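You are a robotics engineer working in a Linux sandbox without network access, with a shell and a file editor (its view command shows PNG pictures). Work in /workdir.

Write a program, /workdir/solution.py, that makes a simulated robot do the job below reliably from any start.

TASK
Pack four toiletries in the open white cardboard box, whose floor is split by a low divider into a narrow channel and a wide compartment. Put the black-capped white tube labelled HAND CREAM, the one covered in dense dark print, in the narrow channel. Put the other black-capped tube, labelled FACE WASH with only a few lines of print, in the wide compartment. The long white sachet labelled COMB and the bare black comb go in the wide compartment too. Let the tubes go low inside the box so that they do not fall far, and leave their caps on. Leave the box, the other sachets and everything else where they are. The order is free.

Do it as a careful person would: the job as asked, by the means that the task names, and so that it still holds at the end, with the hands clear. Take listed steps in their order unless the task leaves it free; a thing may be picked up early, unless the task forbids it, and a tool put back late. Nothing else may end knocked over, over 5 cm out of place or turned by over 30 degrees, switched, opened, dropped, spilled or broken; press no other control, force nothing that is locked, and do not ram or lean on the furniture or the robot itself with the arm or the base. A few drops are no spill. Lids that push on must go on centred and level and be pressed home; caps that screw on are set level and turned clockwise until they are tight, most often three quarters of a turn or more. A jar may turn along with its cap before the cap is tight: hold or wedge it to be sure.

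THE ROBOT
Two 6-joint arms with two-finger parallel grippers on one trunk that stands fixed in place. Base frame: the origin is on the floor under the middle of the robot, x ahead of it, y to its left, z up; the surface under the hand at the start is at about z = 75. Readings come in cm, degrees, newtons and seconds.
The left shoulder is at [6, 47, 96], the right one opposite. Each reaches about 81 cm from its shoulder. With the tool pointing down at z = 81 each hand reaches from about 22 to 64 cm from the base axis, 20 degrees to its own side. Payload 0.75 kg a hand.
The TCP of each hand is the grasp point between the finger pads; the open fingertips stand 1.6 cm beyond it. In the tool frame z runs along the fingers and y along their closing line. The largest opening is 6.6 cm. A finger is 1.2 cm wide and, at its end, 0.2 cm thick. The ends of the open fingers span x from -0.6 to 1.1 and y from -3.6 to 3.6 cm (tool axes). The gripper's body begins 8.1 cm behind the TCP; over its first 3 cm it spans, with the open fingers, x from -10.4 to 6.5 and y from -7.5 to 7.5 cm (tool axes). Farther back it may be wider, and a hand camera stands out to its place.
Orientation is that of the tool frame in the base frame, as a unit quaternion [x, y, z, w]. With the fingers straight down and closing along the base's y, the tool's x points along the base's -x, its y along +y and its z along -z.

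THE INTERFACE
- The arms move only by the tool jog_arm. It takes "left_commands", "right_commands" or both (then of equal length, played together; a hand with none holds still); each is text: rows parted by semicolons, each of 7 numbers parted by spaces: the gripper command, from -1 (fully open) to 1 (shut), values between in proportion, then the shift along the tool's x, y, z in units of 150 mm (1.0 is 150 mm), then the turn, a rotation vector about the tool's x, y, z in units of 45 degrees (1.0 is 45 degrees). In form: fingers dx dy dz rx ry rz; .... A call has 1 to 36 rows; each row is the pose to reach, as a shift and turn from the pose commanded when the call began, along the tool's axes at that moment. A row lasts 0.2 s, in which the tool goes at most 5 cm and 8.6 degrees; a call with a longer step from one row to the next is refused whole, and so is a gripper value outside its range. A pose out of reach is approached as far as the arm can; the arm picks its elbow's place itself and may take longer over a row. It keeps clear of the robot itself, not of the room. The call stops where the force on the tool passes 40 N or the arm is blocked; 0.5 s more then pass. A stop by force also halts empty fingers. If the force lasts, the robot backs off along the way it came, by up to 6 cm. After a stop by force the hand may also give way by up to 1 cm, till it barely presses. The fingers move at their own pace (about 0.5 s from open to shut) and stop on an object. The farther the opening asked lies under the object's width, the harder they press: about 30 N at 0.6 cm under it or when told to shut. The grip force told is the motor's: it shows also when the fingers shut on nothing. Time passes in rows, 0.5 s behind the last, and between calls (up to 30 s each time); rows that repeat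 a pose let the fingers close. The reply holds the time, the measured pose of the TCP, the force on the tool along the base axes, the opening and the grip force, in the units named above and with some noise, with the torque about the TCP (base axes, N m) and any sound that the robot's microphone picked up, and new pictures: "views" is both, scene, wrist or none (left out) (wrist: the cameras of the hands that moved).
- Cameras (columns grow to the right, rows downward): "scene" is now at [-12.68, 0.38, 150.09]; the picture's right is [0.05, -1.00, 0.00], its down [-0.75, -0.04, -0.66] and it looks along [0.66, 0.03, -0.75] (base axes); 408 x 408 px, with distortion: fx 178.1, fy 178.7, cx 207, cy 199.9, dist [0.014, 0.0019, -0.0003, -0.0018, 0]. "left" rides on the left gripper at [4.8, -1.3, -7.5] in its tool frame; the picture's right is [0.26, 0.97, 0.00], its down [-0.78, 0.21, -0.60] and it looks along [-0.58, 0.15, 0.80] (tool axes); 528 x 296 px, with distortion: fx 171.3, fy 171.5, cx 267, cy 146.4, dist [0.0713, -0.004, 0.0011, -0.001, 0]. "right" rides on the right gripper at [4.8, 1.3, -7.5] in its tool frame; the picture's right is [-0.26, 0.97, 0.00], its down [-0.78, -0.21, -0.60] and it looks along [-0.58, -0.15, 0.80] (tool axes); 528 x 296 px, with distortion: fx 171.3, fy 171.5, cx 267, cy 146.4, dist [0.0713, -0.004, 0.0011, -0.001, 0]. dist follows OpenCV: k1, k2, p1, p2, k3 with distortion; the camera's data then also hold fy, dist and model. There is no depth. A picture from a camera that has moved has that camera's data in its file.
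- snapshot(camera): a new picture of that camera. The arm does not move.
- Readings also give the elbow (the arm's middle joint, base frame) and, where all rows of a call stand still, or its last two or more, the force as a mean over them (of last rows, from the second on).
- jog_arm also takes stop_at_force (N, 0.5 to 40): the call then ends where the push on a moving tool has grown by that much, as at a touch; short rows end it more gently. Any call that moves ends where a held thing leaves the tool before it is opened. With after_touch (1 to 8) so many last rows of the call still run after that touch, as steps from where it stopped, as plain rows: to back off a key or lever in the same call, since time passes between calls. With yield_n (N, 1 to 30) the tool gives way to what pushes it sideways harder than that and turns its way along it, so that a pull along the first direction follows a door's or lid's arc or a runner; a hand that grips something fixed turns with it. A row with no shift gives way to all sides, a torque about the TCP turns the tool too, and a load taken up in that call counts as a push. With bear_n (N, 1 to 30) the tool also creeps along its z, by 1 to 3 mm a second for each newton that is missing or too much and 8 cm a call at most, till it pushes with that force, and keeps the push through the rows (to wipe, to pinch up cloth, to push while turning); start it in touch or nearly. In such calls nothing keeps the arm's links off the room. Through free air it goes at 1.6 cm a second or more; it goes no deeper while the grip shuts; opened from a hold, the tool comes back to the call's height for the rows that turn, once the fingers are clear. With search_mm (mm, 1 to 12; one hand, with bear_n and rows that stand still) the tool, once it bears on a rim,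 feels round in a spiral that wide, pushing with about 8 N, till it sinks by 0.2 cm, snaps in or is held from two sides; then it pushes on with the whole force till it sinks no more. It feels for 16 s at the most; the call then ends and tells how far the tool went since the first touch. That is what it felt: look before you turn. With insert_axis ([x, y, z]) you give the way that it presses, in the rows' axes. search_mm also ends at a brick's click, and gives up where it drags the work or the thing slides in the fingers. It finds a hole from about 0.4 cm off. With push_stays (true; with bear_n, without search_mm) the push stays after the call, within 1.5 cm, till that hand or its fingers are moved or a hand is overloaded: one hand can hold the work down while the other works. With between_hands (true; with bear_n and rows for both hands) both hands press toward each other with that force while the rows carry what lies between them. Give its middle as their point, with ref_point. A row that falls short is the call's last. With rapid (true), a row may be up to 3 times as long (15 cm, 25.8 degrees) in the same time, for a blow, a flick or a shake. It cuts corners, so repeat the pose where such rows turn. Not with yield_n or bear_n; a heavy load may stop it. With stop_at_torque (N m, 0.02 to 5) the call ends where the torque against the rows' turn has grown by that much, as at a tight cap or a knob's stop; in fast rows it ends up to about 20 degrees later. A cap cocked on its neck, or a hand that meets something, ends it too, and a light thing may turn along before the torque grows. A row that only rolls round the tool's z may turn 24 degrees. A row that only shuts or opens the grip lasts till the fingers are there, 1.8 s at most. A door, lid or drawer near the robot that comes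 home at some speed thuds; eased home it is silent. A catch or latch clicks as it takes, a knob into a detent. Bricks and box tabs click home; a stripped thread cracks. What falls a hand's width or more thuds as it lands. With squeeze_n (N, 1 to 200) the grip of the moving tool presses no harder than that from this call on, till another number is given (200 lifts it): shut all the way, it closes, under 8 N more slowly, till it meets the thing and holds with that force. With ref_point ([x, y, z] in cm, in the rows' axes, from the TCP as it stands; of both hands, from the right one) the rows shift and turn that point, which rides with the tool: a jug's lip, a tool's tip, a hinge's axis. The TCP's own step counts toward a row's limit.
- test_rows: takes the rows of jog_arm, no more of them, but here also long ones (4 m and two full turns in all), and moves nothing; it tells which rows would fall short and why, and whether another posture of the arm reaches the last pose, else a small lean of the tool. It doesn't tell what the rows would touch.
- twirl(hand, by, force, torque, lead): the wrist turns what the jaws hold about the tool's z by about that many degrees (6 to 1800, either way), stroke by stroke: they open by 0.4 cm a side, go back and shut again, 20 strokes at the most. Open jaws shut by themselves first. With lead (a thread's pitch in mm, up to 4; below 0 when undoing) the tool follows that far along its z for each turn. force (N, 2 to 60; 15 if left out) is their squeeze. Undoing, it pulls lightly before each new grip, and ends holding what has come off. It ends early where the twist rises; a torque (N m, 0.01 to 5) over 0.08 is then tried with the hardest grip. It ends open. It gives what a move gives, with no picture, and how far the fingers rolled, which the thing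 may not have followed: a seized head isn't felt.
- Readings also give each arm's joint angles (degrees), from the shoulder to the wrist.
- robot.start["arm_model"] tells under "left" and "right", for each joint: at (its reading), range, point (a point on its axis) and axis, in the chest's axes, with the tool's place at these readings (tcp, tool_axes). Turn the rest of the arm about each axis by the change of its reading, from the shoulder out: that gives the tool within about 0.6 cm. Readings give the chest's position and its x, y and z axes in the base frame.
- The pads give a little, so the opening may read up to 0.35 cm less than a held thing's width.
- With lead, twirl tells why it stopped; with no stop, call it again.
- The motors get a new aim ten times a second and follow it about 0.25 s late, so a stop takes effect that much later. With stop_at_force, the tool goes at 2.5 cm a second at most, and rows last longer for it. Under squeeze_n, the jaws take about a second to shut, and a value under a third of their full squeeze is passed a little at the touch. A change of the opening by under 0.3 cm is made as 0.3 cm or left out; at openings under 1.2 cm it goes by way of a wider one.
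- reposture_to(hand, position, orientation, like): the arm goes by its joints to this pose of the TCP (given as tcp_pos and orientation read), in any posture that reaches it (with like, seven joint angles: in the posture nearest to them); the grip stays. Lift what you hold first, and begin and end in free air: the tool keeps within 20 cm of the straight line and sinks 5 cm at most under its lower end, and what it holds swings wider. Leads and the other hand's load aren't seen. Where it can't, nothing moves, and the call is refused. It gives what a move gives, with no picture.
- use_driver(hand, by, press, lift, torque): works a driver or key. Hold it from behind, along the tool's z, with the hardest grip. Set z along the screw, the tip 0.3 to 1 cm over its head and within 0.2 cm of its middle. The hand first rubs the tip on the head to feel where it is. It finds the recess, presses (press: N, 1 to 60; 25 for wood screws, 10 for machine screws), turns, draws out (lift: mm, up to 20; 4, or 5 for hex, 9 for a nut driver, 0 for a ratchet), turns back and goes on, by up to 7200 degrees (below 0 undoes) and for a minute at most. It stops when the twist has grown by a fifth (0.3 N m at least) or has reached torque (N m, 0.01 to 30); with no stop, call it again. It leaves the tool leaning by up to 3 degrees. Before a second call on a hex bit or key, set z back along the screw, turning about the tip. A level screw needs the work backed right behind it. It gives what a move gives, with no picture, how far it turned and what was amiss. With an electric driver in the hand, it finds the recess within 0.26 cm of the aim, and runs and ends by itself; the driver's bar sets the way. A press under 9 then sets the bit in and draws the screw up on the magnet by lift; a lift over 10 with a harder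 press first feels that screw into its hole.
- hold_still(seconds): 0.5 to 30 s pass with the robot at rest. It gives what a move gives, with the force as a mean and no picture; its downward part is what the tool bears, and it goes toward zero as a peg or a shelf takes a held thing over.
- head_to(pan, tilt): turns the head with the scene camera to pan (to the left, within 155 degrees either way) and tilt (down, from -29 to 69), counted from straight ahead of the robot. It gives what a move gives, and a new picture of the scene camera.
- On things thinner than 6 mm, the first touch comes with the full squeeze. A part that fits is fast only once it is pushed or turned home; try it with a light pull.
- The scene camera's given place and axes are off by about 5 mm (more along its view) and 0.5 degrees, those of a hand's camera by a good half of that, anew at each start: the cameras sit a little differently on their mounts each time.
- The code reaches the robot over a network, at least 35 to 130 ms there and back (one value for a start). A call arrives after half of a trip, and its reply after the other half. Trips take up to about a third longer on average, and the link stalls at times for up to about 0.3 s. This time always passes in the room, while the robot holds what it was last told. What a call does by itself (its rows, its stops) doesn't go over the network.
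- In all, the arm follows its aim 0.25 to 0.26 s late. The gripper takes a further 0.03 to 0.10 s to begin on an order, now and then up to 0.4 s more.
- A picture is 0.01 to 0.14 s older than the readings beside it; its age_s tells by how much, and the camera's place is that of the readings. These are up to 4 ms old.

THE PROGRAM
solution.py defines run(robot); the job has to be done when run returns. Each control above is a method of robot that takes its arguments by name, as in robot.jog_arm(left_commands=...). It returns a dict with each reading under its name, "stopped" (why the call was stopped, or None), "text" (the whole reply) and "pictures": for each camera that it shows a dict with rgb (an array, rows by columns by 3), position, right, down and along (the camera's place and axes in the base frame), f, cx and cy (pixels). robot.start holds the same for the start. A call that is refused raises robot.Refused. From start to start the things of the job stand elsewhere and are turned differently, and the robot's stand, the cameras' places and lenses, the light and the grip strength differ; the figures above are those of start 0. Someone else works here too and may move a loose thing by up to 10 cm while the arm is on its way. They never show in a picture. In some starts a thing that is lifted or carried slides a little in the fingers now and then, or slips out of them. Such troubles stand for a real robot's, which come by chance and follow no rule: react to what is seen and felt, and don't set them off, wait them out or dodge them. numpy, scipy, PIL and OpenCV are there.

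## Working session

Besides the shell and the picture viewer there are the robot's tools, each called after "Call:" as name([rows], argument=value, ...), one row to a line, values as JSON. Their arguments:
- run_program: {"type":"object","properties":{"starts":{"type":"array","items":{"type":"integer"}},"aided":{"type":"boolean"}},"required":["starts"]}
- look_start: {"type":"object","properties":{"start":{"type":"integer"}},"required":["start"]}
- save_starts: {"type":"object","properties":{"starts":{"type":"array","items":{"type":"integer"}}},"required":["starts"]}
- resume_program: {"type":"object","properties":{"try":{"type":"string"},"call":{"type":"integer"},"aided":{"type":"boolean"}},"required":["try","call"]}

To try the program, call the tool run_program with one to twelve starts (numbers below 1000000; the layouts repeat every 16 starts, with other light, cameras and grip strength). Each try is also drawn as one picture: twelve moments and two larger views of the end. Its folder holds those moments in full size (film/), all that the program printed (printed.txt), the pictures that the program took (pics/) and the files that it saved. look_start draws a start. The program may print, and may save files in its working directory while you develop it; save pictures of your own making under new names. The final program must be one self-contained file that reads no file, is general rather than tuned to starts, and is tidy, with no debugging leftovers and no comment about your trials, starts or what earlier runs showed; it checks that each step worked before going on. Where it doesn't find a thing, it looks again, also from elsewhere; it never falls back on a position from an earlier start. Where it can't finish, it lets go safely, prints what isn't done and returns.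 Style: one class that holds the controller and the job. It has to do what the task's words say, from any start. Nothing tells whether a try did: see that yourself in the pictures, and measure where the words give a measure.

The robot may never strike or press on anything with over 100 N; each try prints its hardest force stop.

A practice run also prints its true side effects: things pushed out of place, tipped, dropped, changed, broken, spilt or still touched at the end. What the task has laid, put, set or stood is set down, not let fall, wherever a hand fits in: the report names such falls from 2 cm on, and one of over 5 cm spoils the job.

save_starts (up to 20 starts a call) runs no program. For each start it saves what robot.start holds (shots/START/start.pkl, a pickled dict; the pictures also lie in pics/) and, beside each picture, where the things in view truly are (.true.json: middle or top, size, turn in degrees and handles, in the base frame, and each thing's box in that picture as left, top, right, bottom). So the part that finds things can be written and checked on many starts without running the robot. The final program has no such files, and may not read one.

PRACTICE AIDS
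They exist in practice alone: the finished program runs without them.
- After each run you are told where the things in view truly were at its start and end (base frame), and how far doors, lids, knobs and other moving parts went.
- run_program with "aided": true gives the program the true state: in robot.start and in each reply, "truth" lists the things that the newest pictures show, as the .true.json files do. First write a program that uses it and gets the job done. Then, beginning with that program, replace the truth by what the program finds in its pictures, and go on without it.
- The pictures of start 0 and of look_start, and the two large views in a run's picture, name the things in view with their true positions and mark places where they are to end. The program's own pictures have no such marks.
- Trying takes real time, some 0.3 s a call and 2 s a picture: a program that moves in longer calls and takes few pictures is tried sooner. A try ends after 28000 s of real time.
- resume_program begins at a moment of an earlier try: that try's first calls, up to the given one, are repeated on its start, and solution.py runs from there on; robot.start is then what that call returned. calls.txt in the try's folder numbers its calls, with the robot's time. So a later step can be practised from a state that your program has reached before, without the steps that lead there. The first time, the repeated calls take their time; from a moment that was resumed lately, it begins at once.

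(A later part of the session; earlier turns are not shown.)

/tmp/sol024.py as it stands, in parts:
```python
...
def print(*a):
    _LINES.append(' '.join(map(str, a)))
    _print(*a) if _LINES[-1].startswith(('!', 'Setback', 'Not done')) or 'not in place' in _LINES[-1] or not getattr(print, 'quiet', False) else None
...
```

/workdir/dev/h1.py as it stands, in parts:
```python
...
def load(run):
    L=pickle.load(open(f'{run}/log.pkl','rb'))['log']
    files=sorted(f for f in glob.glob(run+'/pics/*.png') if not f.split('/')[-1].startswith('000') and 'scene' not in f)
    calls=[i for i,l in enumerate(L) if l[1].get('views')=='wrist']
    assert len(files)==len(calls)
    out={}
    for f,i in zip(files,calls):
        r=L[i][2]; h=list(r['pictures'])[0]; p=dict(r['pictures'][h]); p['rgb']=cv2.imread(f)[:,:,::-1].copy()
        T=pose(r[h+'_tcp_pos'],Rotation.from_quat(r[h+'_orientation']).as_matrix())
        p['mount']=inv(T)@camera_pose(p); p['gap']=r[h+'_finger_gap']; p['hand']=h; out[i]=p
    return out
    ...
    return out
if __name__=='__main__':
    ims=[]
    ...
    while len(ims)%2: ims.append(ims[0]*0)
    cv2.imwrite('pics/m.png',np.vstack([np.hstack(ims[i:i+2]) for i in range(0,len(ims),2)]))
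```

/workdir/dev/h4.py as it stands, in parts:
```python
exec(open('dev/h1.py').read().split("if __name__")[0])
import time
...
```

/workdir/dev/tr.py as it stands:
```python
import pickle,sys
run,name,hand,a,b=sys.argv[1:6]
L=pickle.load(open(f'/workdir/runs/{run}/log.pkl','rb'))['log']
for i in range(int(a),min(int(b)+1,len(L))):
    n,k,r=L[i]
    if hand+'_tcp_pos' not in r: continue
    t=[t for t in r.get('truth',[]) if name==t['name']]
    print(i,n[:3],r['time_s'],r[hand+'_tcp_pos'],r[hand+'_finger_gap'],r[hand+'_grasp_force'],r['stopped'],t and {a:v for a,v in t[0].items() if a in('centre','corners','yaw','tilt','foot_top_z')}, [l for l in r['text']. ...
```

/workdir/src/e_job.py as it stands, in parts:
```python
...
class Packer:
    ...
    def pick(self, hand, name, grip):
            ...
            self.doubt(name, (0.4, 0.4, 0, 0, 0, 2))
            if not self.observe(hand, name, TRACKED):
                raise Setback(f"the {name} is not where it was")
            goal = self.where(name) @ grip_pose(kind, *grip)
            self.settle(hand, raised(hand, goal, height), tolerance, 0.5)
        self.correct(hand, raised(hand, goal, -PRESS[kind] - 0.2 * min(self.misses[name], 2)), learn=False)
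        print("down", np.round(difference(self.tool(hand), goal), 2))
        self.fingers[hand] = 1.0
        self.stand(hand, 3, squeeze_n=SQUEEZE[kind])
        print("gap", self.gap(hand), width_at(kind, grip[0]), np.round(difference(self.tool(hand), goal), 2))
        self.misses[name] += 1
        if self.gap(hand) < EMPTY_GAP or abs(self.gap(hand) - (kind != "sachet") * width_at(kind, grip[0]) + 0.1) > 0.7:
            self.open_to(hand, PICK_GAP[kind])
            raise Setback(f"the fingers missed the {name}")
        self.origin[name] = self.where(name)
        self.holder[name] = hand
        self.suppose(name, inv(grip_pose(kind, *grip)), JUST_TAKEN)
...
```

```bash
cd /workdir && cat > dev/sa.py <<'EOF'
exec(open('dev/h1.py').read().split("if __name__")[0])
rows=[]
for run in sys.argv[1:]:
    P=load(run); L=pickle.load(open(f'{run}/log.pkl','rb'))['log']
    c=[i for i,l in enumerate(L) if l[1].get('squeeze_n')==28][0]; ns=[i for i in sorted(P) if i>c][:5]; row=[]
    for n in ns:
        p=P[n]; im=(255*(p['rgb'][:,:,::-1]/255.)**.7).astype(np.uint8); cv2.putText(im,f'{run.split("start")[1]} {n}',(90,285),0,.6,(0,255,255),2); row.append(im[:,80:450])
    rows.append(np.hstack(row))
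cv2.imwrite('pics/m.png',np.vstack(rows))
EOF
python3 dev/sa.py runs/024_start62 runs/024_start61 runs/022_start2002 runs/022_start800008; python3 dev/tr.py 024_start62 'comb sachet' left 42 58 | cut -c1-230
```

```text
42 jog 76.9 [37.3, 7.62, 78.98] 3.62 0.1 None {'centre': [37.0, 8.0, 75.5], 'yaw': 0.0, 'tilt': 0, 'foot_top_z': [75.0, 75.9]} []
43 jog 77.9 [37.04, 8.06, 78.76] 3.62 0.1 None {'centre': [37.0, 8.0, 75.5], 'yaw': 0.0, 'tilt': 0, 'foot_top_z': [75.0, 75.9]} []
44 jog 79.1 [37.21, 7.78, 78.66] 3.62 0.2 None {'centre': [37.0, 8.0, 75.5], 'yaw': 0.0, 'tilt': 0, 'foot_top_z': [75.0, 75.9]} []
45 jog 80.7 [37.73, 7.83, 77.12] 3.55 0.1 None {'centre': [37.2, 8.1, 75.3], 'corners': [[40.0, 0.0, 75.1], [39.6, 16.2, 75.2], [34.1, 16.0, 75.1], [34.2, 0.1, 75.2]]} []
46 jog 82.9 [37.17, 7.51, 77.1] 0.18 33.3 None {'centre': [36.6, 7.7, 75.7], 'corners': [[39.0, 0.1, 75.1], [38.9, 15.3, 75.7], [33.6, 15.0, 75.4], [33.3, 0.7, 75.1]]} []
47 jog 83.7 [37.2, 7.54, 77.1] 0.16 33.5 None {'centre': [36.6, 7.7, 75.7], 'corners': [[39.0, 0.1, 75.1], [39.1, 15.3, 75.6], [33.7, 15.1, 75.4], [33.3, 0.7, 75.1]]} []
48 jog 85.5 [37.06, 7.96, 82.74] 0.18 33.3 None {'centre': [36.8, 8.2, 81.0], 'corners': [[39.8, 0.9, 80.0], [39.5, 15.5, 81.6], [34.4, 15.8, 80.8], [34.4, 0.9, 78.5]]} []
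49 jog 86.2 [37.05, 7.99, 82.76] 0.18 33.0 None {'centre': [36.9, 8.2, 81.7], 'corners': [[40.9, 14.6, 81.5], [36.0, 16.1, 81.0], [33.1, 1.3, 81.7], [38.3, 0.8, 82.9]]} []
50 jog 91.8 [59.34, 17.0, 94.26] 0.18 33.1 None {'centre': [59.9, 16.8, 92.9], 'corners': [[67.5, 17.9, 90.7], [52.8, 20.3, 93.2], [52.5, 15.2, 94.3], [66.3, 12.9, 92.0]]} []
51 jog 92.6 [59.31, 17.01, 94.13] 0.18 32.8 None {'centre': [59.8, 16.8, 92.7], 'corners': [[67.3, 17.8, 90.3], [52.8, 20.3, 93.1], [52.5, 15.2, 94.2], [66.1, 12.8, 91.4]]} []
52 jog 95.1 [60.77, 16.0, 83.75] 0.18 32.8 None {'centre': [61.2, 15.8, 82.4], 'corners': [[68.8, 16.6, 80.0], [54.3, 19.5, 82.9], [53.9, 14.3, 84.1], [67.4, 11.6, 81.0]]} []
53 jog 95.9 [60.78, 16.0, 83.75] 0.18 33.3 None {'centre': [61.2, 15.8, 82.4], 'corners': [[68.8, 16.6, 80.1], [54.4, 19.6, 82.8], [53.9, 14.5, 84.1], [67.4, 11.6, 81.0]]} []
54 jog 97.8 [61.2, 15.65, 78.07] 0.18 33.5 None {'centre': [61.7, 15.5, 77.0], 'corners': [[69.5, 16.5, 75.8], [54.8, 19.2, 77.2], [54.3, 14.1, 78.5], [68.1, 11.5, 76.3]]} []
55 jog 99.2 [61.34, 15.46, 77.38] 0.18 33.3 None {'centre': [61.8, 15.2, 76.5], 'corners': [[69.6, 16.2, 75.8], [54.9, 19.1, 76.9], [54.5, 13.8, 78.0], [68.0, 11.1, 75.8]]} []
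56 jog 100.3 [61.23, 15.34, 77.3] 4.54 0.1 None {'centre': [61.6, 14.8, 75.8], 'corners': [[69.7, 16.7, 75.5], [54.1, 18.7, 75.5], [53.4, 13.0, 75.5], [69.2, 11.2, 75.6]]} []
57 jog 102.5 [60.42, 15.89, 86.84] 4.56 0.2 None {'centre': [59.8, 13.1, 76.2], 'corners': [[67.1, 9.0, 75.7], [56.6, 20.7, 78.1], [52.5, 17.1, 76.1], [62.8, 5.4, 75.5]]} []
58 jog 103.3 [60.36, 16.03, 86.81] 4.56 0.0 None {'centre': [59.9, 13.2, 76.2], 'corners': [[67.2, 9.0, 75.7], [56.6, 20.7, 78.1], [52.5, 17.2, 76.1], [62.9, 5.4, 75.5]]} []
```

View /workdir/pics/m.png

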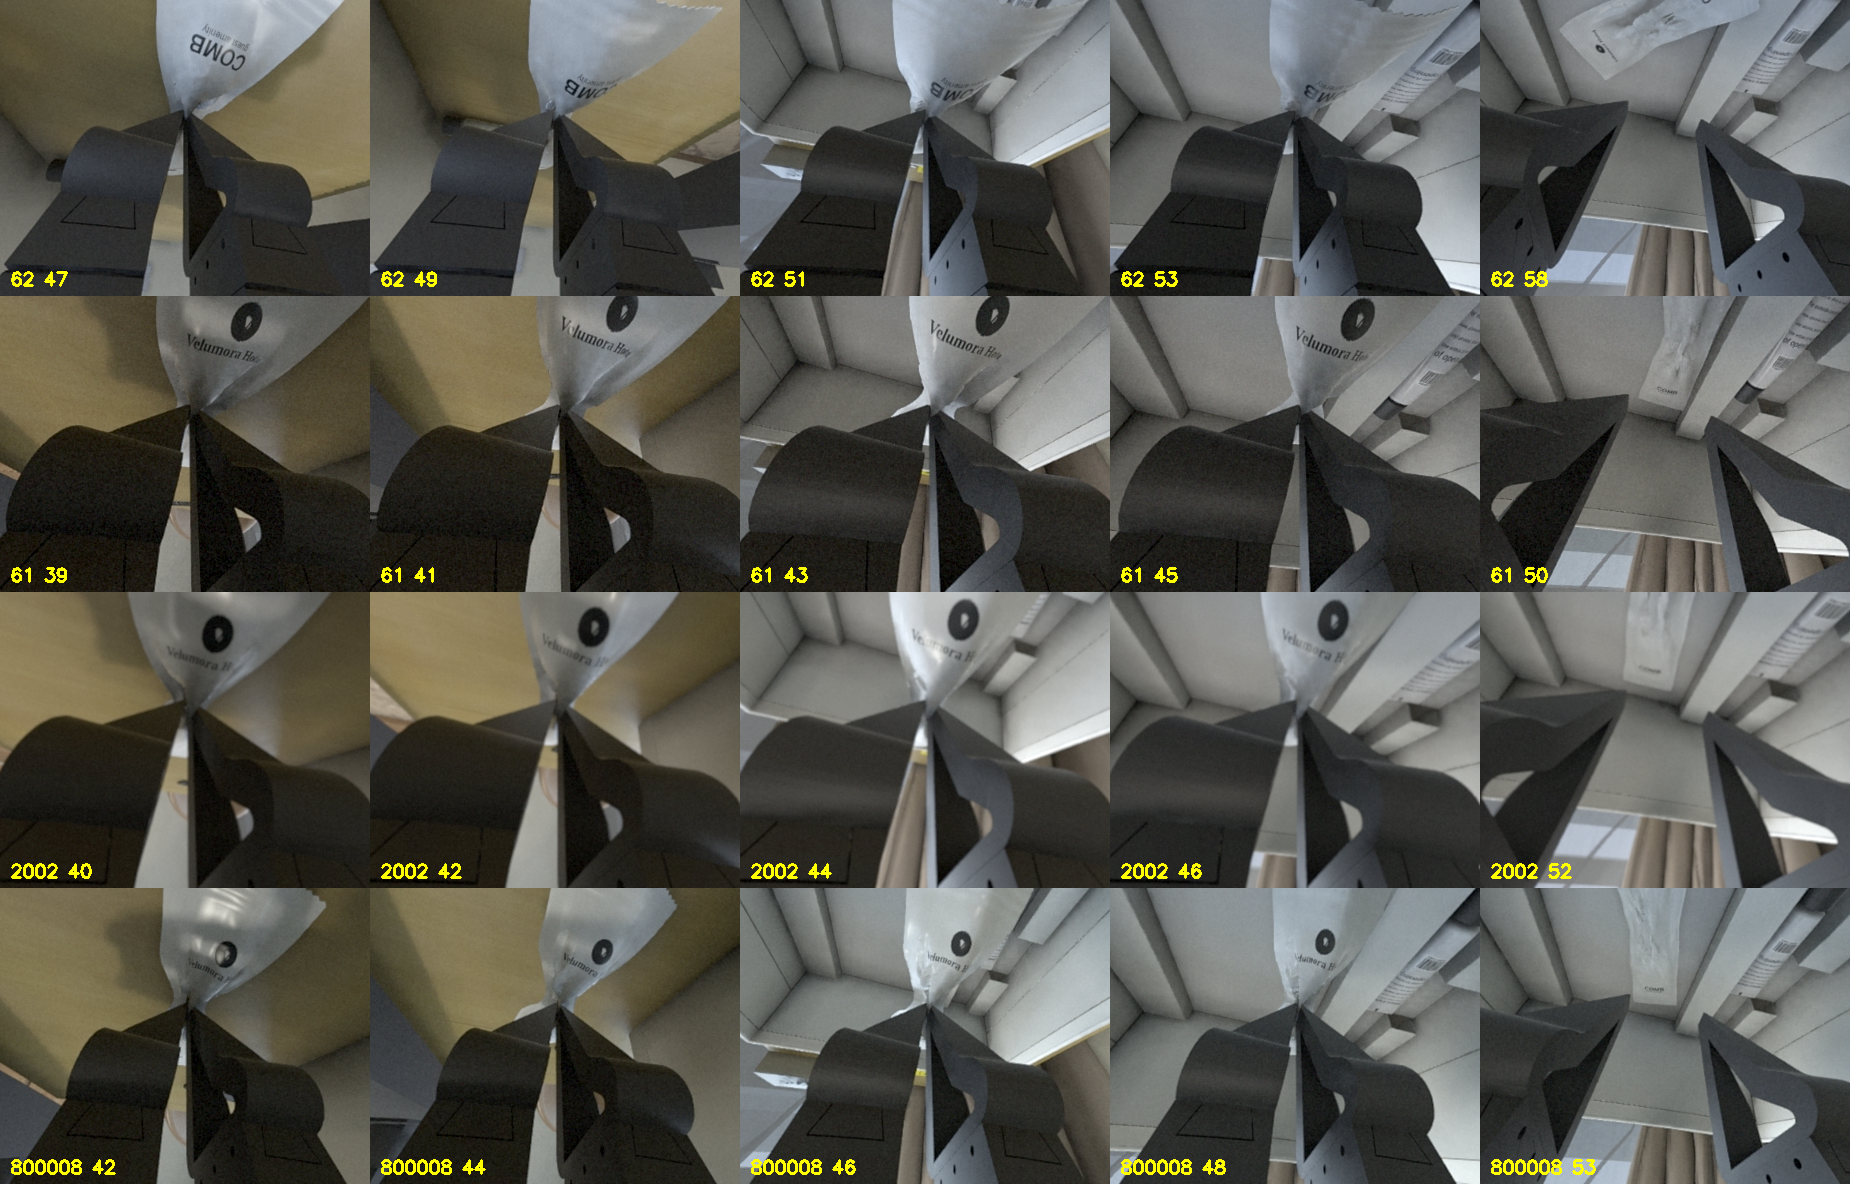

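```bash
cd /workdir && cat > dev/sr.py <<'EOF'
# the sachet at release: height before, and how it moved while the hand rose
import pickle,sys,numpy as np
def get(r):
    t=[t for t in r.get('truth',[]) if t['name']=='comb sachet' and 'corners' in t]
    if not t: return None
    c=np.array(t[0]['corners']); e=[c[1]-c[0],c[2]-c[1]]; a=max(e,key=np.linalg.norm)
    return np.array(t[0]['centre']),np.degrees(np.arctan2(a[1],a[0])),c[:,2]
for run in sys.argv[1:]:
    L=pickle.load(open(f'{run}/log.pkl','rb'))['log']
    for c in [i for i,l in enumerate(L) if l[1].get('squeeze_n')==28]:
        h='left' if 'left_commands' in L[c][1] else 'right'; j=c
        while j<len(L) and (h+'_commands' not in L[j][1] or L[j][1][h+'_commands'].startswith('1.0')): j+=1
        a,b,d=(get(L[k][2]) for k in(j-1,j,j+2))
        if a and b and d: print(run[5:],'F %.0f'%L[j-1][2][h+'_grasp_force'],'gap %.2f>%.1f'%(L[j-1][2][h+'_finger_gap'],L[j][2][h+'_finger_gap']),'z %.1f>%.1f>%.1f'%(a[0][2],b[0][2],d[0][2]),'open: %.1fcm %.0f | rise: %.1fcm %.0f top %.1f'%(np.linalg.norm((b[0]-a[0])[:2]),(b[1]-a[1]+90)%180-90,np.linalg.norm((d[0]-b[0])[:2]),(d[1]-b[1]+90)%180-90,d[2].max()))
EOF
python3 dev/sr.py runs/021* runs/023* runs/024*
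```

```text
021_start32 F 30 gap 0.16>3.1 z 75.9>75.9>75.8 open: 0.7cm -2 | rise: 0.2cm 0 top 75.5
021_start34 F 33 gap 0.17>3.2 z 76.2>76.0>75.8 open: 0.2cm -1 | rise: 0.1cm -0 top 75.5
021_start35 F 5 gap 0.25>3.2 z 76.5>76.0>75.9 open: 0.2cm -2 | rise: 0.3cm -0 top 75.7
021_start36 F 33 gap 0.17>3.1 z 76.4>76.0>75.8 open: 0.4cm -6 | rise: 0.1cm -4 top 75.6
021_start37 F 17 gap 0.19>3.1 z 76.1>75.9>75.9 open: 0.8cm -2 | rise: 0.1cm 1 top 75.5
021_start38 F 25 gap 0.18>3.1 z 76.0>75.8>76.0 open: 0.3cm -3 | rise: 2.6cm -11 top 76.7
021_start39 F 33 gap 0.16>3.2 z 76.0>76.0>75.8 open: 0.7cm -1 | rise: 0.1cm 2 top 75.6
021_start40 F 4 gap 0.28>3.1 z 76.0>75.9>75.8 open: 0.3cm 1 | rise: 0.6cm -1 top 75.5
021_start41 F 33 gap 0.17>3.2 z 76.0>75.9>75.8 open: 1.1cm -1 | rise: 0.1cm -0 top 75.5
021_start42 F 9 gap 0.26>3.2 z 76.0>75.9>75.8 open: 0.1cm -2 | rise: 0.8cm 0 top 75.5
021_start43 F 29 gap 0.15>3.1 z 76.0>75.9>75.8 open: 0.4cm 3 | rise: 0.4cm -3 top 75.5
021_start44 F 33 gap 0.10>3.2 z 75.9>75.8>75.7 open: 0.7cm -3 | rise: 0.1cm 0 top 75.5
023_start48 F 34 gap 0.18>4.6 z 76.3>76.2>75.9 open: 1.6cm 4 | rise: 0.1cm 3 top 75.8
023_start49 F 23 gap 0.18>4.5 z 75.9>75.8>75.8 open: 0.2cm 0 | rise: 0.9cm -5 top 75.6
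023_start50 F 34 gap 0.15>4.6 z 76.3>76.0>75.9 open: 1.5cm 4 | rise: 0.4cm 3 top 75.5
023_start51 F 32 gap 0.17>3.0 z 99.4>75.8>75.7 open: 0.6cm 23 | rise: 0.2cm -1 top 76.6
023_start51 F 27 gap 0.17>4.5 z 75.7>75.3>75.4 open: 0.1cm -2 | rise: 4.1cm 3 top 75.4
023_start51 F 32 gap 0.15>4.6 z 78.7>77.6>77.5 open: 1.2cm 5 | rise: 0.1cm -0 top 79.4
023_start52 F 33 gap 0.15>4.6 z 76.3>75.8>75.8 open: 0.3cm -3 | rise: 0.8cm 5 top 75.5
023_start53 F 23 gap 0.18>4.5 z 76.4>76.2>76.1 open: 2.1cm 3 | rise: 0.5cm -2 top 75.9
023_start53 F 23 gap 0.18>4.5 z 76.4>76.2>76.1 open: 2.1cm 3 | rise: 0.5cm -2 top 75.9
023_start54 F 33 gap 0.16>4.6 z 76.2>76.0>75.9 open: 1.2cm 12 | rise: 0.4cm -3 top 75.8
023_start57 F 4 gap 0.27>4.5 z 76.0>75.7>75.8 open: 0.2cm -4 | rise: 1.1cm 3 top 75.5
024_start58 F 33 gap 0.16>4.5 z 76.2>76.0>75.9 open: 0.7cm -2 | rise: 0.2cm -2 top 75.8
024_start59 F 11 gap 0.20>4.6 z 75.8>75.8>75.8 open: 1.3cm -9 | rise: 0.2cm -0 top 75.5
024_start61 F 8 gap 0.21>4.6 z 75.9>75.9>75.8 open: 1.2cm -0 | rise: 0.2cm 0 top 75.5
024_start62 F 33 gap 0.18>4.5 z 76.5>75.8>76.2 open: 0.4cm 4 | rise: 2.3cm -41 top 78.1
024_start67 F 5 gap 0.22>4.5 z 76.9>75.9>75.8 open: 0.3cm 0 | rise: 0.1cm 0 top 75.7
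```

```bash
cd /workdir && wc -l src/*.py && cat src/a_geom.py src/b_things.py
```

```text
  291 src/a_geom.py
  144 src/b_things.py
  133 src/c_arm.py
  199 src/d_plan.py
  676 src/e_job.py
 1443 total
import contextlib
import itertools

import cv2
import numpy as np
from scipy import ndimage
from scipy.spatial.transform import Rotation

TABLE_Z = 75.0
DOWN = np.diag([-1.0, 1.0, -1.0])
SIDE = {"left": 1, "right": -1}

# The box: x away from the robot, y to the left, origin under its middle.
BOX_OUT = np.array([11.7, 15.7])
BOX_IN = np.array([11.1, 15.1])
RIM = 15.0
FLOOR = 0.3
DIVIDER = ((-11.1, 4.3, FLOOR), (11.1, 8.15, 2.55))
BLOCKS = (DIVIDER,
          ((-11.1, 11.9, FLOOR), (-2.3, 15.1, 2.6)),
          ((3.8, 11.9, FLOOR), (11.1, 15.1, 2.6)),
          ((-11.1, -15.1, FLOOR), (11.1, -10.6, 2.3)))
WALLS = (((-11.7, -15.7, 0), (-11.1, 15.7, RIM)), ((11.1, -15.7, 0), (11.7, 15.7, RIM)),
         ((-11.7, -15.7, 0), (11.7, -15.1, RIM)), ((-11.7, 15.1, 0), (11.7, 15.7, RIM)))


# ---------------------------------------------------------------- poses

def turn(axes, *angles):
    """Product of turns about the named axes; arrays of angles give a stack."""
    out = np.eye(3)
    for axis, angle in zip(axes, angles):
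        i, j, k = np.roll((0, 1, 2), -"xyz".index(axis))
        c, s = np.cos(np.radians(angle)), np.sin(np.radians(angle))
        step = np.zeros(np.shape(c) + (3, 3))
        step[..., i, i], step[..., j, j], step[..., k, k], step[..., j, k], step[..., k, j] = 1, c, c, -s, s
        out = out @ step
    return out


def vector(x, y, z):
    return np.stack(np.broadcast_arrays(x, y, z), -1).astype(float)


def excess(x):
    return np.maximum(x, 0)


def pose(position=(0, 0, 0), rotation=np.eye(3)):
    """4 x 4 transform, or a stack of them."""
    position, rotation = np.asarray(position, float), np.asarray(rotation, float)
    out = np.zeros(np.broadcast_shapes(position.shape[:-1], rotation.shape[:-2]) + (4, 4))
    out[..., :3, :3], out[..., :3, 3], out[..., 3, 3] = rotation, position, 1
    return out


def flat_pose(x, y, yaw, z=TABLE_Z):
    return pose(vector(x, y, z), turn("z", yaw))


def inv(t):
    back = np.swapaxes(t[..., :3, :3], -1, -2)
    return pose(-(back @ t[..., :3, 3:])[..., 0], back)


def apply(t, points):
    return np.asarray(points, float) @ np.swapaxes(t[..., :3, :3], -1, -2) + t[..., None, :3, 3]


def nudged(t, x):
    """Pose t shifted by x[:3] and turned about its own origin by x[3:], in the outer axes."""
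    return pose(t[:3, 3] + x[:3], Rotation.from_rotvec(x[3:6], degrees=True).as_matrix() @ t[:3, :3])


def difference(a, b):
    """The x for which nudged(b, x) is a."""
    spin = Rotation.from_matrix(a[:3, :3] @ b[:3, :3].T).as_rotvec(degrees=True)
    return np.r_[a[:3, 3] - b[:3, 3], spin]


def yaw_of(t):
    return np.degrees(np.arctan2(t[..., 1, 0], t[..., 0, 0]))


def along(a, b, step):
    return np.linspace(a, b, max(2, int(np.ceil(np.linalg.norm(np.subtract(a, b)) / step)) + 1))


# ---------------------------------------------------------------- pictures

def camera_pose(picture):
    axes = np.array([picture["right"], picture["down"], picture["along"]], float).T
    return pose(picture["position"], Rotation.from_matrix(axes).as_matrix())


def project(picture, points):
    """Pixels of points given in the camera's frame, and which of them are in view."""
    depth = np.maximum(points[..., 2], 1e-3)
    x, y = np.clip(points[..., 0] / depth, -2.5, 2.5), np.clip(points[..., 1] / depth, -2.5, 2.5)
    k1, k2, p1, p2, k3 = picture["dist"]
    r2 = np.minimum(x * x + y * y, 4)
    k = 1 + r2 * (k1 + r2 * (k2 + r2 * k3))
    u = picture["cx"] + picture["f"] * (x * k + 2 * p1 * x * y + p2 * (r2 + 2 * x * x))
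    v = picture["cy"] + picture["fy"] * (y * k + p1 * (r2 + 2 * y * y) + 2 * p2 * x * y)
    rows, cols = picture["rgb"].shape[:2]
    return np.stack([u, v], -1), (depth > 0.5) & (u > 1) & (u < cols - 2) & (v > 1) & (v < rows - 2)


def sample(image, uv):
    if not len(uv):
        return np.zeros((0, 1), np.float32)
    uv = uv.astype(np.float32).reshape(len(uv), -1, 2)
    return cv2.remap(image, uv[..., 0], uv[..., 1], cv2.INTER_LINEAR, borderMode=cv2.BORDER_REPLICATE)


def channels(picture):
    """Log brightness in blue, where white stands out from wood, and in red, where black does."""
    rgb = cv2.GaussianBlur(picture["rgb"].astype(np.float32), (0, 0), 0.7)
    return np.log(rgb[..., 2] + 20), np.log(rgb[..., 0] + 20)


def edge_points(segments, step):
    """Rows of point, tangent, way to the brighter side, channel, and whether that side is known."""
    rows = []
    for a, b, bright, channel, known in segments:
        tangent = np.subtract(b, a) / np.linalg.norm(np.subtract(b, a))
        line = along(a, b, step)
        rows += [np.r_[p, tangent, bright, channel, known] for p in (line[1:] + line[:-1]) / 2]
    return np.array(rows)


def hidden(points, eye, solids):
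    """Which points the axis-parallel solids hide from the eye."""
    ray = eye - points
    ray = np.where(np.abs(ray) < 1e-9, 1e-9, ray)
    out = np.zeros(len(points), bool)
    for low, high in solids:
        a, b = (np.add(low, 0.03) - points) / ray, (np.subtract(high, 0.03) - points) / ray
        enter, leave = np.minimum(a, b).max(1), np.maximum(a, b).min(1)
        out |= (enter < leave) & (leave > 0) & (enter < 1)
    return out


def linearise(picture, edges, to_camera, x, blocked):
    """Pixels, normals and normal flow per parameter of those edge points that can be seen."""
    here = to_camera(x)
    uv, seen = project(picture, apply(here, edges[:, :3]))
    tangent = project(picture, apply(here, edges[:, :3] + 0.05 * edges[:, 3:6]))[0] - uv
    length = np.linalg.norm(tangent, axis=1)
    tangent /= length[:, None] + 1e-9
    normal = tangent[:, ::-1] * [1, -1]
    side = project(picture, apply(here, edges[:, :3] + 0.05 * edges[:, 6:9]))[0] - uv
    normal *= np.where((side * normal).sum(1) < 0, -1, 1)[:, None]
    flow = np.stack([((project(picture, apply(to_camera(x + 0.01 * e), edges[:, :3]))[0] - uv) * normal).sum(1)
                     for e in np.eye(len(x))], 1) / 0.01
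    seen &= length > 0.02
    seen &= sample(blocked, uv)[:, 0] < 0.5
    return edges[seen], uv[seen], tangent[seen], normal[seen], flow[seen]


def edge_strength(planes, blocked, edges, uv, tangent, normal, reach):
    """Contrast of the wanted kind at each pixel's step along every point's normal."""
    steps = np.arange(-reach - 1, reach + 2)
    line = uv[:, None] + steps[None, :, None] * normal[:, None]
    profiles = [sum(sample(plane, line + k * tangent[:, None]) for k in (-2, -1, 0, 1, 2)) / 5 for plane in planes]
    profile = np.where(edges[:, 9:10] > 0, profiles[1], profiles[0])
    slope = (profile[:, 2:] - profile[:, :-2]) / 2
    slope = np.where(edges[:, 10:11] > 0, np.maximum(slope, 0), np.abs(slope))
    return slope * (sample(blocked, line[:, 1:-1]) < 0.5)


def register(picture, model, to_camera, sigma, blocked=None, search=40):
    """Fit model edges to a picture.

    to_camera(x) takes the model into the camera's frame, sigma is the prior spread of x about
    zero and model(eye) gives the edge points. Returns x, its information matrix and the support:
    the share of the points that lie on an edge, or less where the ends or one long side are missed.
    """
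    sigma = np.asarray(sigma, float)
    planes = channels(picture)
    blocked = np.zeros(planes[0].shape, np.float32) if blocked is None else blocked
    rng = np.random.default_rng(0)
    x = np.zeros(len(sigma))
    prior = np.diag(sigma ** -2)

    def visible(x):
        return linearise(picture, model(inv(to_camera(x))[:3, 3]), to_camera, x, blocked)

    for reach, spread in ((search, 1.0), (search // 3, 0.4)) if search else ():
        edges, uv, tangent, normal, flow = visible(x)
        if len(edges) < 12:
            return x, prior, 0.0
        table = np.tanh(edge_strength(planes, blocked, edges, uv, tangent, normal, reach) / 0.03)
        table -= ndimage.uniform_filter1d(table, 15, axis=1)
        trials = rng.normal(size=(3000, len(x))) * sigma * spread
        for blur in reach * np.array([0.1, 0.08, 0.06, 0.045, 0.03, 0.02]):
            soft = ndimage.gaussian_filter1d(table, max(blur, 0.7), axis=1) * max(blur, 1)
            soft[:, [0, -1]] = 0
            index = np.clip(np.rint(trials @ flow.T).astype(int) + reach, 0, 2 * reach)
            score = soft[np.arange(len(edges)), index].mean(1) - 0.004 * (((x + trials) / sigma) ** 2).sum(1)
            elite = trials[np.argsort(-score)[:60]]
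            scatter = np.linalg.cholesky(np.linalg.inv(flow.T @ flow / len(flow) / (1.5 * blur) ** 2
                                                       + prior / (0.4 * spread) ** 2))
            trials = np.vstack([elite, np.repeat(elite, 40, 0) + rng.normal(size=(2400, len(x))) @ scatter.T])
        x = x + elite[0]

    for reach in (5, 4, 3, 3, 3):
        edges, uv, tangent, normal, flow = visible(x)
        if len(edges) < 12:
            return x, prior, 0.0
        table = edge_strength(planes, blocked, edges, uv, tangent, normal, reach)
        steps = np.arange(-reach, reach + 1)
        peak = np.argmax(table * np.exp(-0.5 * (steps / reach) ** 2), 1).clip(1, 2 * reach - 1)
        before, top, after = (table[np.arange(len(peak)), peak + k] for k in (-1, 0, 1))
        offset = steps[peak] + np.clip(0.5 * (after - before) / np.maximum(2 * top - before - after, 1e-6), -1, 1)
        found = (top > 0.01) & (top >= before) & (top >= after)
        step = np.zeros(len(x))
        for _ in range(4):
            miss = offset - flow @ step
            weight = found * np.tanh(top / 0.04) / (1 + miss ** 2) / 6
            information = flow.T @ (flow * weight[:, None]) + prior
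            step = np.linalg.solve(information, flow.T @ (weight * offset) - prior @ x)
        x = x + step
    good, across = found & (np.abs(miss) < 1.5), np.abs(edges[:, 3]) < 0.5
    parts = across, ~across & (edges[:, 1] > 0), ~across & (edges[:, 1] < 0)
    return x, information, float(min(good.mean(), *(good[part].mean() + 0.35 if part.sum() > 5 else 1 for part in parts)))


def box_segments():
    """The edges of the box, each with the way to its brighter side where that is known."""
    out = []
    corners = np.array([(1, 1), (-1, 1), (-1, -1), (1, -1)])
    for a, b in zip(corners, np.roll(corners, -1, 0)):
        outward = np.r_[(a + b) / 2, 0]
        out.append((np.r_[a * BOX_OUT, RIM], np.r_[b * BOX_OUT, RIM], -outward, 0, 1))
        out.append((np.r_[a * BOX_IN, RIM], np.r_[b * BOX_IN, RIM], outward, 0, 1))
        out.append((np.r_[a * BOX_OUT, 0], np.r_[b * BOX_OUT, 0], (0, 0, 1), 0, 1))
        out.append((np.r_[a * BOX_OUT, 0], np.r_[a * BOX_OUT, RIM], -outward, 0, 0))
        out.append((np.r_[a * BOX_IN, 2.6], np.r_[a * BOX_IN, RIM], outward, 0, 0))
    for (x0, y0, _), (x1, y1, z) in BLOCKS:
        for y, way in ((y0, 1), (y1, -1)):
            if abs(y) < BOX_IN[1]:
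                out.append(((x0, y, z), (x1, y, z), (0, way, 0), 0, 1))
        for x, way in ((x0, 1), (x1, -1)):
            out.append(((x, y0, z), (x, y1, z), (way, 0, 0), 0, 1))
    return out


BOX_EDGES = edge_points(box_segments(), 0.7)
BOX_OUTLINE = np.vstack([BOX_EDGES[BOX_EDGES[:, 2] == RIM][::2],
                         edge_points([(np.r_[-BOX_OUT, 0], np.r_[BOX_OUT * (-1, 1), 0], (1, 0, 0), 0, 1)], 1.4)])


def box_model(eye):
    return BOX_EDGES[~hidden(BOX_EDGES[:, :3], eye, WALLS + BLOCKS)]


def finger_edges(gap):
    """The outline of the fingertips in the tool's frame, as a hand's camera sees it."""
    half, out = gap / 2, []
    for s in (-1, 1):
        out.append(((-0.1, s * half, 1.6), (-2.06, s * (half + 0.6), -3), (-1, -s, 0), 1, 1))
        out.append(((-0.1, s * half, 1.6), (0.84, s * half, 1.6), (0, -s, 0.5), 1, 1))
        out.append(((0.84, s * (half + 0.25), 1.6), (1.49, s * (half + 1.52), -1.5), (1, 0, 0.3), 1, 1))
    return edge_points(out, 0.15)


def finger_slices(gap, side):
    """Corners of a finger's cross-sections from its tip to the rail: z, x from and to, y from and to."""
    slices = ((1.6, -0.3, 0.85, 0, 0.25), (-3, -2.1, 1.85, 0.4, 2.2), (-4.1, -2.5, 2.9, 0.5, 2.6),
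              (-5.2, -2.8, 3.25, 0.6, 2.8), (-6, -2.4, 2.6, 0.7, 2.8), (-7.5, -1.7, 2.2, 0.7, 2.8))
    return np.array([[(x, side * (gap / 2 + y), z) for x, y in ((x0, y0), (x1, y0), (x1, y1), (x0, y1))]
                     for z, x0, x1, y0, y1 in slices])


def silhouette(picture, to_camera, solids, grow):
    """Mask of convex solids, each given by its corners."""
    mask = np.zeros(picture["rgb"].shape[:2], np.uint8)
    for corners in solids:
        a, b = np.triu_indices(len(corners), 1)
        points = apply(to_camera, np.linspace(corners[a], corners[b], 12).reshape(-1, 3))
        points = points[points[:, 2] > 0.4 * np.abs(points[:, :2]).max(1)]
        if len(points) > 2:
            cv2.fillConvexPoly(mask, cv2.convexHull(np.rint(project(picture, points)[0]).astype(np.int32)), 1)
    return cv2.dilate(mask, np.ones((2 * grow + 1, 2 * grow + 1), np.uint8)).astype(np.float32)


def finger_mask(picture, mount, gap):
    parts = [slices[i:i + 2].reshape(-1, 3) for slices in (finger_slices(gap, 1), finger_slices(gap, -1))
             for i in range(len(slices) - 1)]
    return silhouette(picture, inv(mount), parts, 4)


# ---------------------------------------------------------------- the things

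def sections(rows):
    rows = np.array(rows, float)
    x = along(rows[0, 0], rows[-1, 0], 0.35)
    return np.stack([np.interp(x, rows[:, 0], column) for column in rows.T], 1)


# Oval cross-sections of each thing as it lies: x, middle y and z, half width, half thickness, blackness.
SHAPES = {
    "tube": sections([(-6.1, 0, 1.31, 1.2, 1.2, 1), (-4.3, 0, 1.2, 1.2, 1.2, 1), (-4.2, 0, 1.19, 1.2, 1.17, 0),
                      (0, 0, 0.9, 1.54, 0.9, 0), (3, 0, 0.69, 1.78, 0.5, 0), (5.05, 0, 0.55, 1.95, 0.08, 0)]),
    "sachet": sections([(-8, 0, 0.45, 2.8, 0.05, 0), (-6, 0, 0.45, 2.72, 0.42, 0),
                        (6, 0, 0.45, 2.72, 0.42, 0), (8, 0, 0.45, 2.8, 0.05, 0)]),
    "comb": sections([(-9.1, 0.2, 0.2, 1.0, 0.2, 1), (-8.4, 0.15, 0.2, 1.1, 0.2, 1), (-4.4, 0.15, 0.2, 1.1, 0.2, 1),
                      (-1.3, 0.4, 0.2, 0.85, 0.2, 1), (0, 0, 0.2, 1.25, 0.2, 1), (9.1, 0, 0.2, 1.25, 0.2, 1)]),
}
SHOULDER_X = -4.25
KIND = {"hand cream": "tube", "face wash": "tube", "sachet": "sachet", "comb": "comb"}


def section_at(kind, x):
    return np.stack([np.interp(x, SHAPES[kind][:, 0], column) for column in SHAPES[kind].T], -1)


def surface(rows, angles):
    """Points round cross-sections, the angles counted from +y toward +z."""
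    x, y, z, a, b = (rows[..., k, None] for k in range(5))
    angles = np.radians(angles)
    return np.stack(np.broadcast_arrays(x, y + a * np.cos(angles), z + b * np.sin(angles)), -1).reshape(-1, 3)


HULLS = {kind: surface(section_at(kind, np.linspace(rows[0, 0], rows[-1, 0], 7)), np.arange(0, 360, 60))
         for kind, rows in SHAPES.items()}


def outline(kind, eye, overturned=False):
    """Edge points of a thing as seen from a point of its own frame."""
    rows = SHAPES[kind] * (1, -1 if overturned else 1, 1, 1, 1, 1)
    x, y, z, a, b, black = rows.T
    black = np.rint(black)
    curves = []
    for side in (-1, 1):
        normal = side * np.c_[0 * x, eye[2] - z, y - eye[1]]
        normal /= np.linalg.norm(normal, axis=1)[:, None]
        reach = normal[:, 1:] * np.c_[a, b]
        points = np.c_[x, np.c_[y, z] + reach * np.c_[a, b] / np.linalg.norm(reach, axis=1)[:, None]]
        curves.append((points, normal * (2 * black - 1)[:, None], black))
    facing = np.degrees(np.arctan2(eye[2] - z[0], eye[1] - y[0]))
    ends = [(rows[0], -1, eye[0] < x[0]), (rows[-1], 1, eye[0] > x[-1])]
    if kind == "tube":
        ends.append((np.r_[section_at(kind, SHOULDER_X)[:5], 0], -1, False))
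    for row, way, open_end in ends:
        count = int(2 * row[3] / 0.25)
        if row[4] > 0.5:
            points = surface(row, facing + 180 * open_end + np.linspace(-60, 60, count))
        else:
            points = row[:3] + np.outer(np.linspace(-0.85, 0.85, count), (0, row[3], 0))
        curves.append((points, np.tile((way * (2 * row[5] - 1), 0, 0), (count, 1)), np.full(count, row[5])))
    out = []
    for points, bright, channel in curves:
        tangent = np.gradient(points, axis=0)
        out.append(np.c_[points, tangent / np.linalg.norm(tangent, axis=1)[:, None], bright, channel, 1 + 0 * channel])
    return np.vstack(out)


def thing_mask(picture, to_camera, kind):
    return silhouette(picture, to_camera, [HULLS[kind]], 5)


def box_mask(picture, to_camera):
    corners = np.array(list(itertools.product(*zip(np.r_[-BOX_OUT, 0], np.r_[BOX_OUT, RIM]))))
    return silhouette(picture, to_camera, [corners], 0)


def opening_mask(picture, to_camera):
    corners = np.array(list(itertools.product(*zip(-BOX_IN, BOX_IN), [RIM])))
    return silhouette(picture, to_camera, [corners], 0)


def search(picture, camera, edges, low, high, yaws, blocked=None, cell=0.3):
    """Try an outline at every place of a level patch and at every turn.

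    camera is the camera's pose in the patch's frame, whose z = 0 is what the thing stands on.
    Returns the separate best matches as (score, x, y, yaw), the best first.
    """
    pad = int(np.linalg.norm(edges[:, :2], axis=1).max() / cell) + 2
    xs, ys = (np.arange(a - pad * cell, b + pad * cell, cell) for a, b in zip(low, high))
    grid = np.stack(np.meshgrid(xs, ys, [0.0], indexing="ij"), -1)[:, :, 0]
    planes = channels(picture)
    blocked = np.zeros(planes[0].shape, np.float32) if blocked is None else blocked
    kinds, group = np.unique(np.rint(np.c_[edges[:, 6:10], edges[:, 2] / RIM]), axis=0, return_inverse=True)
    layers = []
    for k, kind in enumerate(kinds):
        uv, seen = project(picture, apply(inv(camera), grid + (0, 0, edges[group == k, 2].mean())))
        seen = (seen & (sample(blocked, uv) < 0.5)).astype(np.float32)
        slopes = np.gradient(cv2.GaussianBlur(sample(planes[int(kind[3])], uv), (0, 0), 0.8), cell)
        layers.append((slopes, cv2.erode(seen, np.ones((3, 3)))))
    size = len(xs) - 2 * pad, len(ys) - 2 * pad
    best, best_yaw = np.full(size, -1, np.float32), np.zeros(size)
    for yaw in yaws:
        rotation = turn("z", yaw)
        cells = np.rint(edges[:, :3] @ rotation[:2].T / cell).astype(int) + pad
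        total, count = np.zeros((2, 2, *size), np.float32)
        for k, ((dx, dy), seen) in enumerate(layers):
            way = (rotation @ kinds[k, :3]).astype(np.float32)
            across = np.abs(dx * way[1] - dy * way[0])
            fit = np.tanh((dx * way[0] + dy * way[1] - 0.5 * across) / 0.12) * seen
            for (i, j), side in zip(cells[group == k], edges[group == k, 1] > 0):
                total[int(side)] += fit[i:i + size[0], j:j + size[1]]
                count[int(side)] += seen[i:i + size[0], j:j + size[1]]
        halves = total / np.maximum(count, 0.35 * len(edges))
        score = (halves.min(0) + halves.mean(0)) / 2
        best_yaw[score > best] = yaw
        best = np.maximum(best, score)
    peaks = np.argwhere(best == ndimage.maximum_filter(best, int(5 / cell)))
    return sorted(((float(best[i, j]), xs[i + pad], ys[j + pad], best_yaw[i, j]) for i, j in peaks), reverse=True)[:6]


def print_share(picture, to_camera):
    """How much of a tube's upper face is dark print."""
    rows = section_at("tube", np.linspace(-3.2, 4.2, 90))
    uv, seen = project(picture, apply(to_camera, surface(rows, np.linspace(55, 125, 20))))
    face = sample(channels(picture)[1], uv.reshape(90, 20, 2))
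    ink = cv2.morphologyEx(face, cv2.MORPH_CLOSE, np.ones((25, 1))) - face
    return float(ink.ravel()[seen].mean()) if seen.any() else 0.0


TUBE_FACE = surface(section_at("tube", np.linspace(-3.2, 4.4, 100)), np.linspace(68, 112, 8))


def lettering(picture, blocked):
    """The thin dark strokes of a picture, about a mean of zero."""
    ink = cv2.morphologyEx(channels(picture)[1], cv2.MORPH_BLACKHAT, np.ones((9, 9)))
    return np.tanh((cv2.GaussianBlur(ink, (0, 0), 1.2) - cv2.GaussianBlur(ink, (0, 0), 5)) / 0.04) * (1 - blocked)


def print_pattern(picture, strokes, to_camera):
    """The strokes on a tube's upper face as a unit vector, for one pose or a stack of them."""
    uv, seen = project(picture, apply(to_camera, TUBE_FACE))
    pattern = sample(strokes, uv).reshape(seen.shape) * seen
    return pattern / (np.linalg.norm(pattern, axis=-1, keepdims=True) + 1e-6)
```

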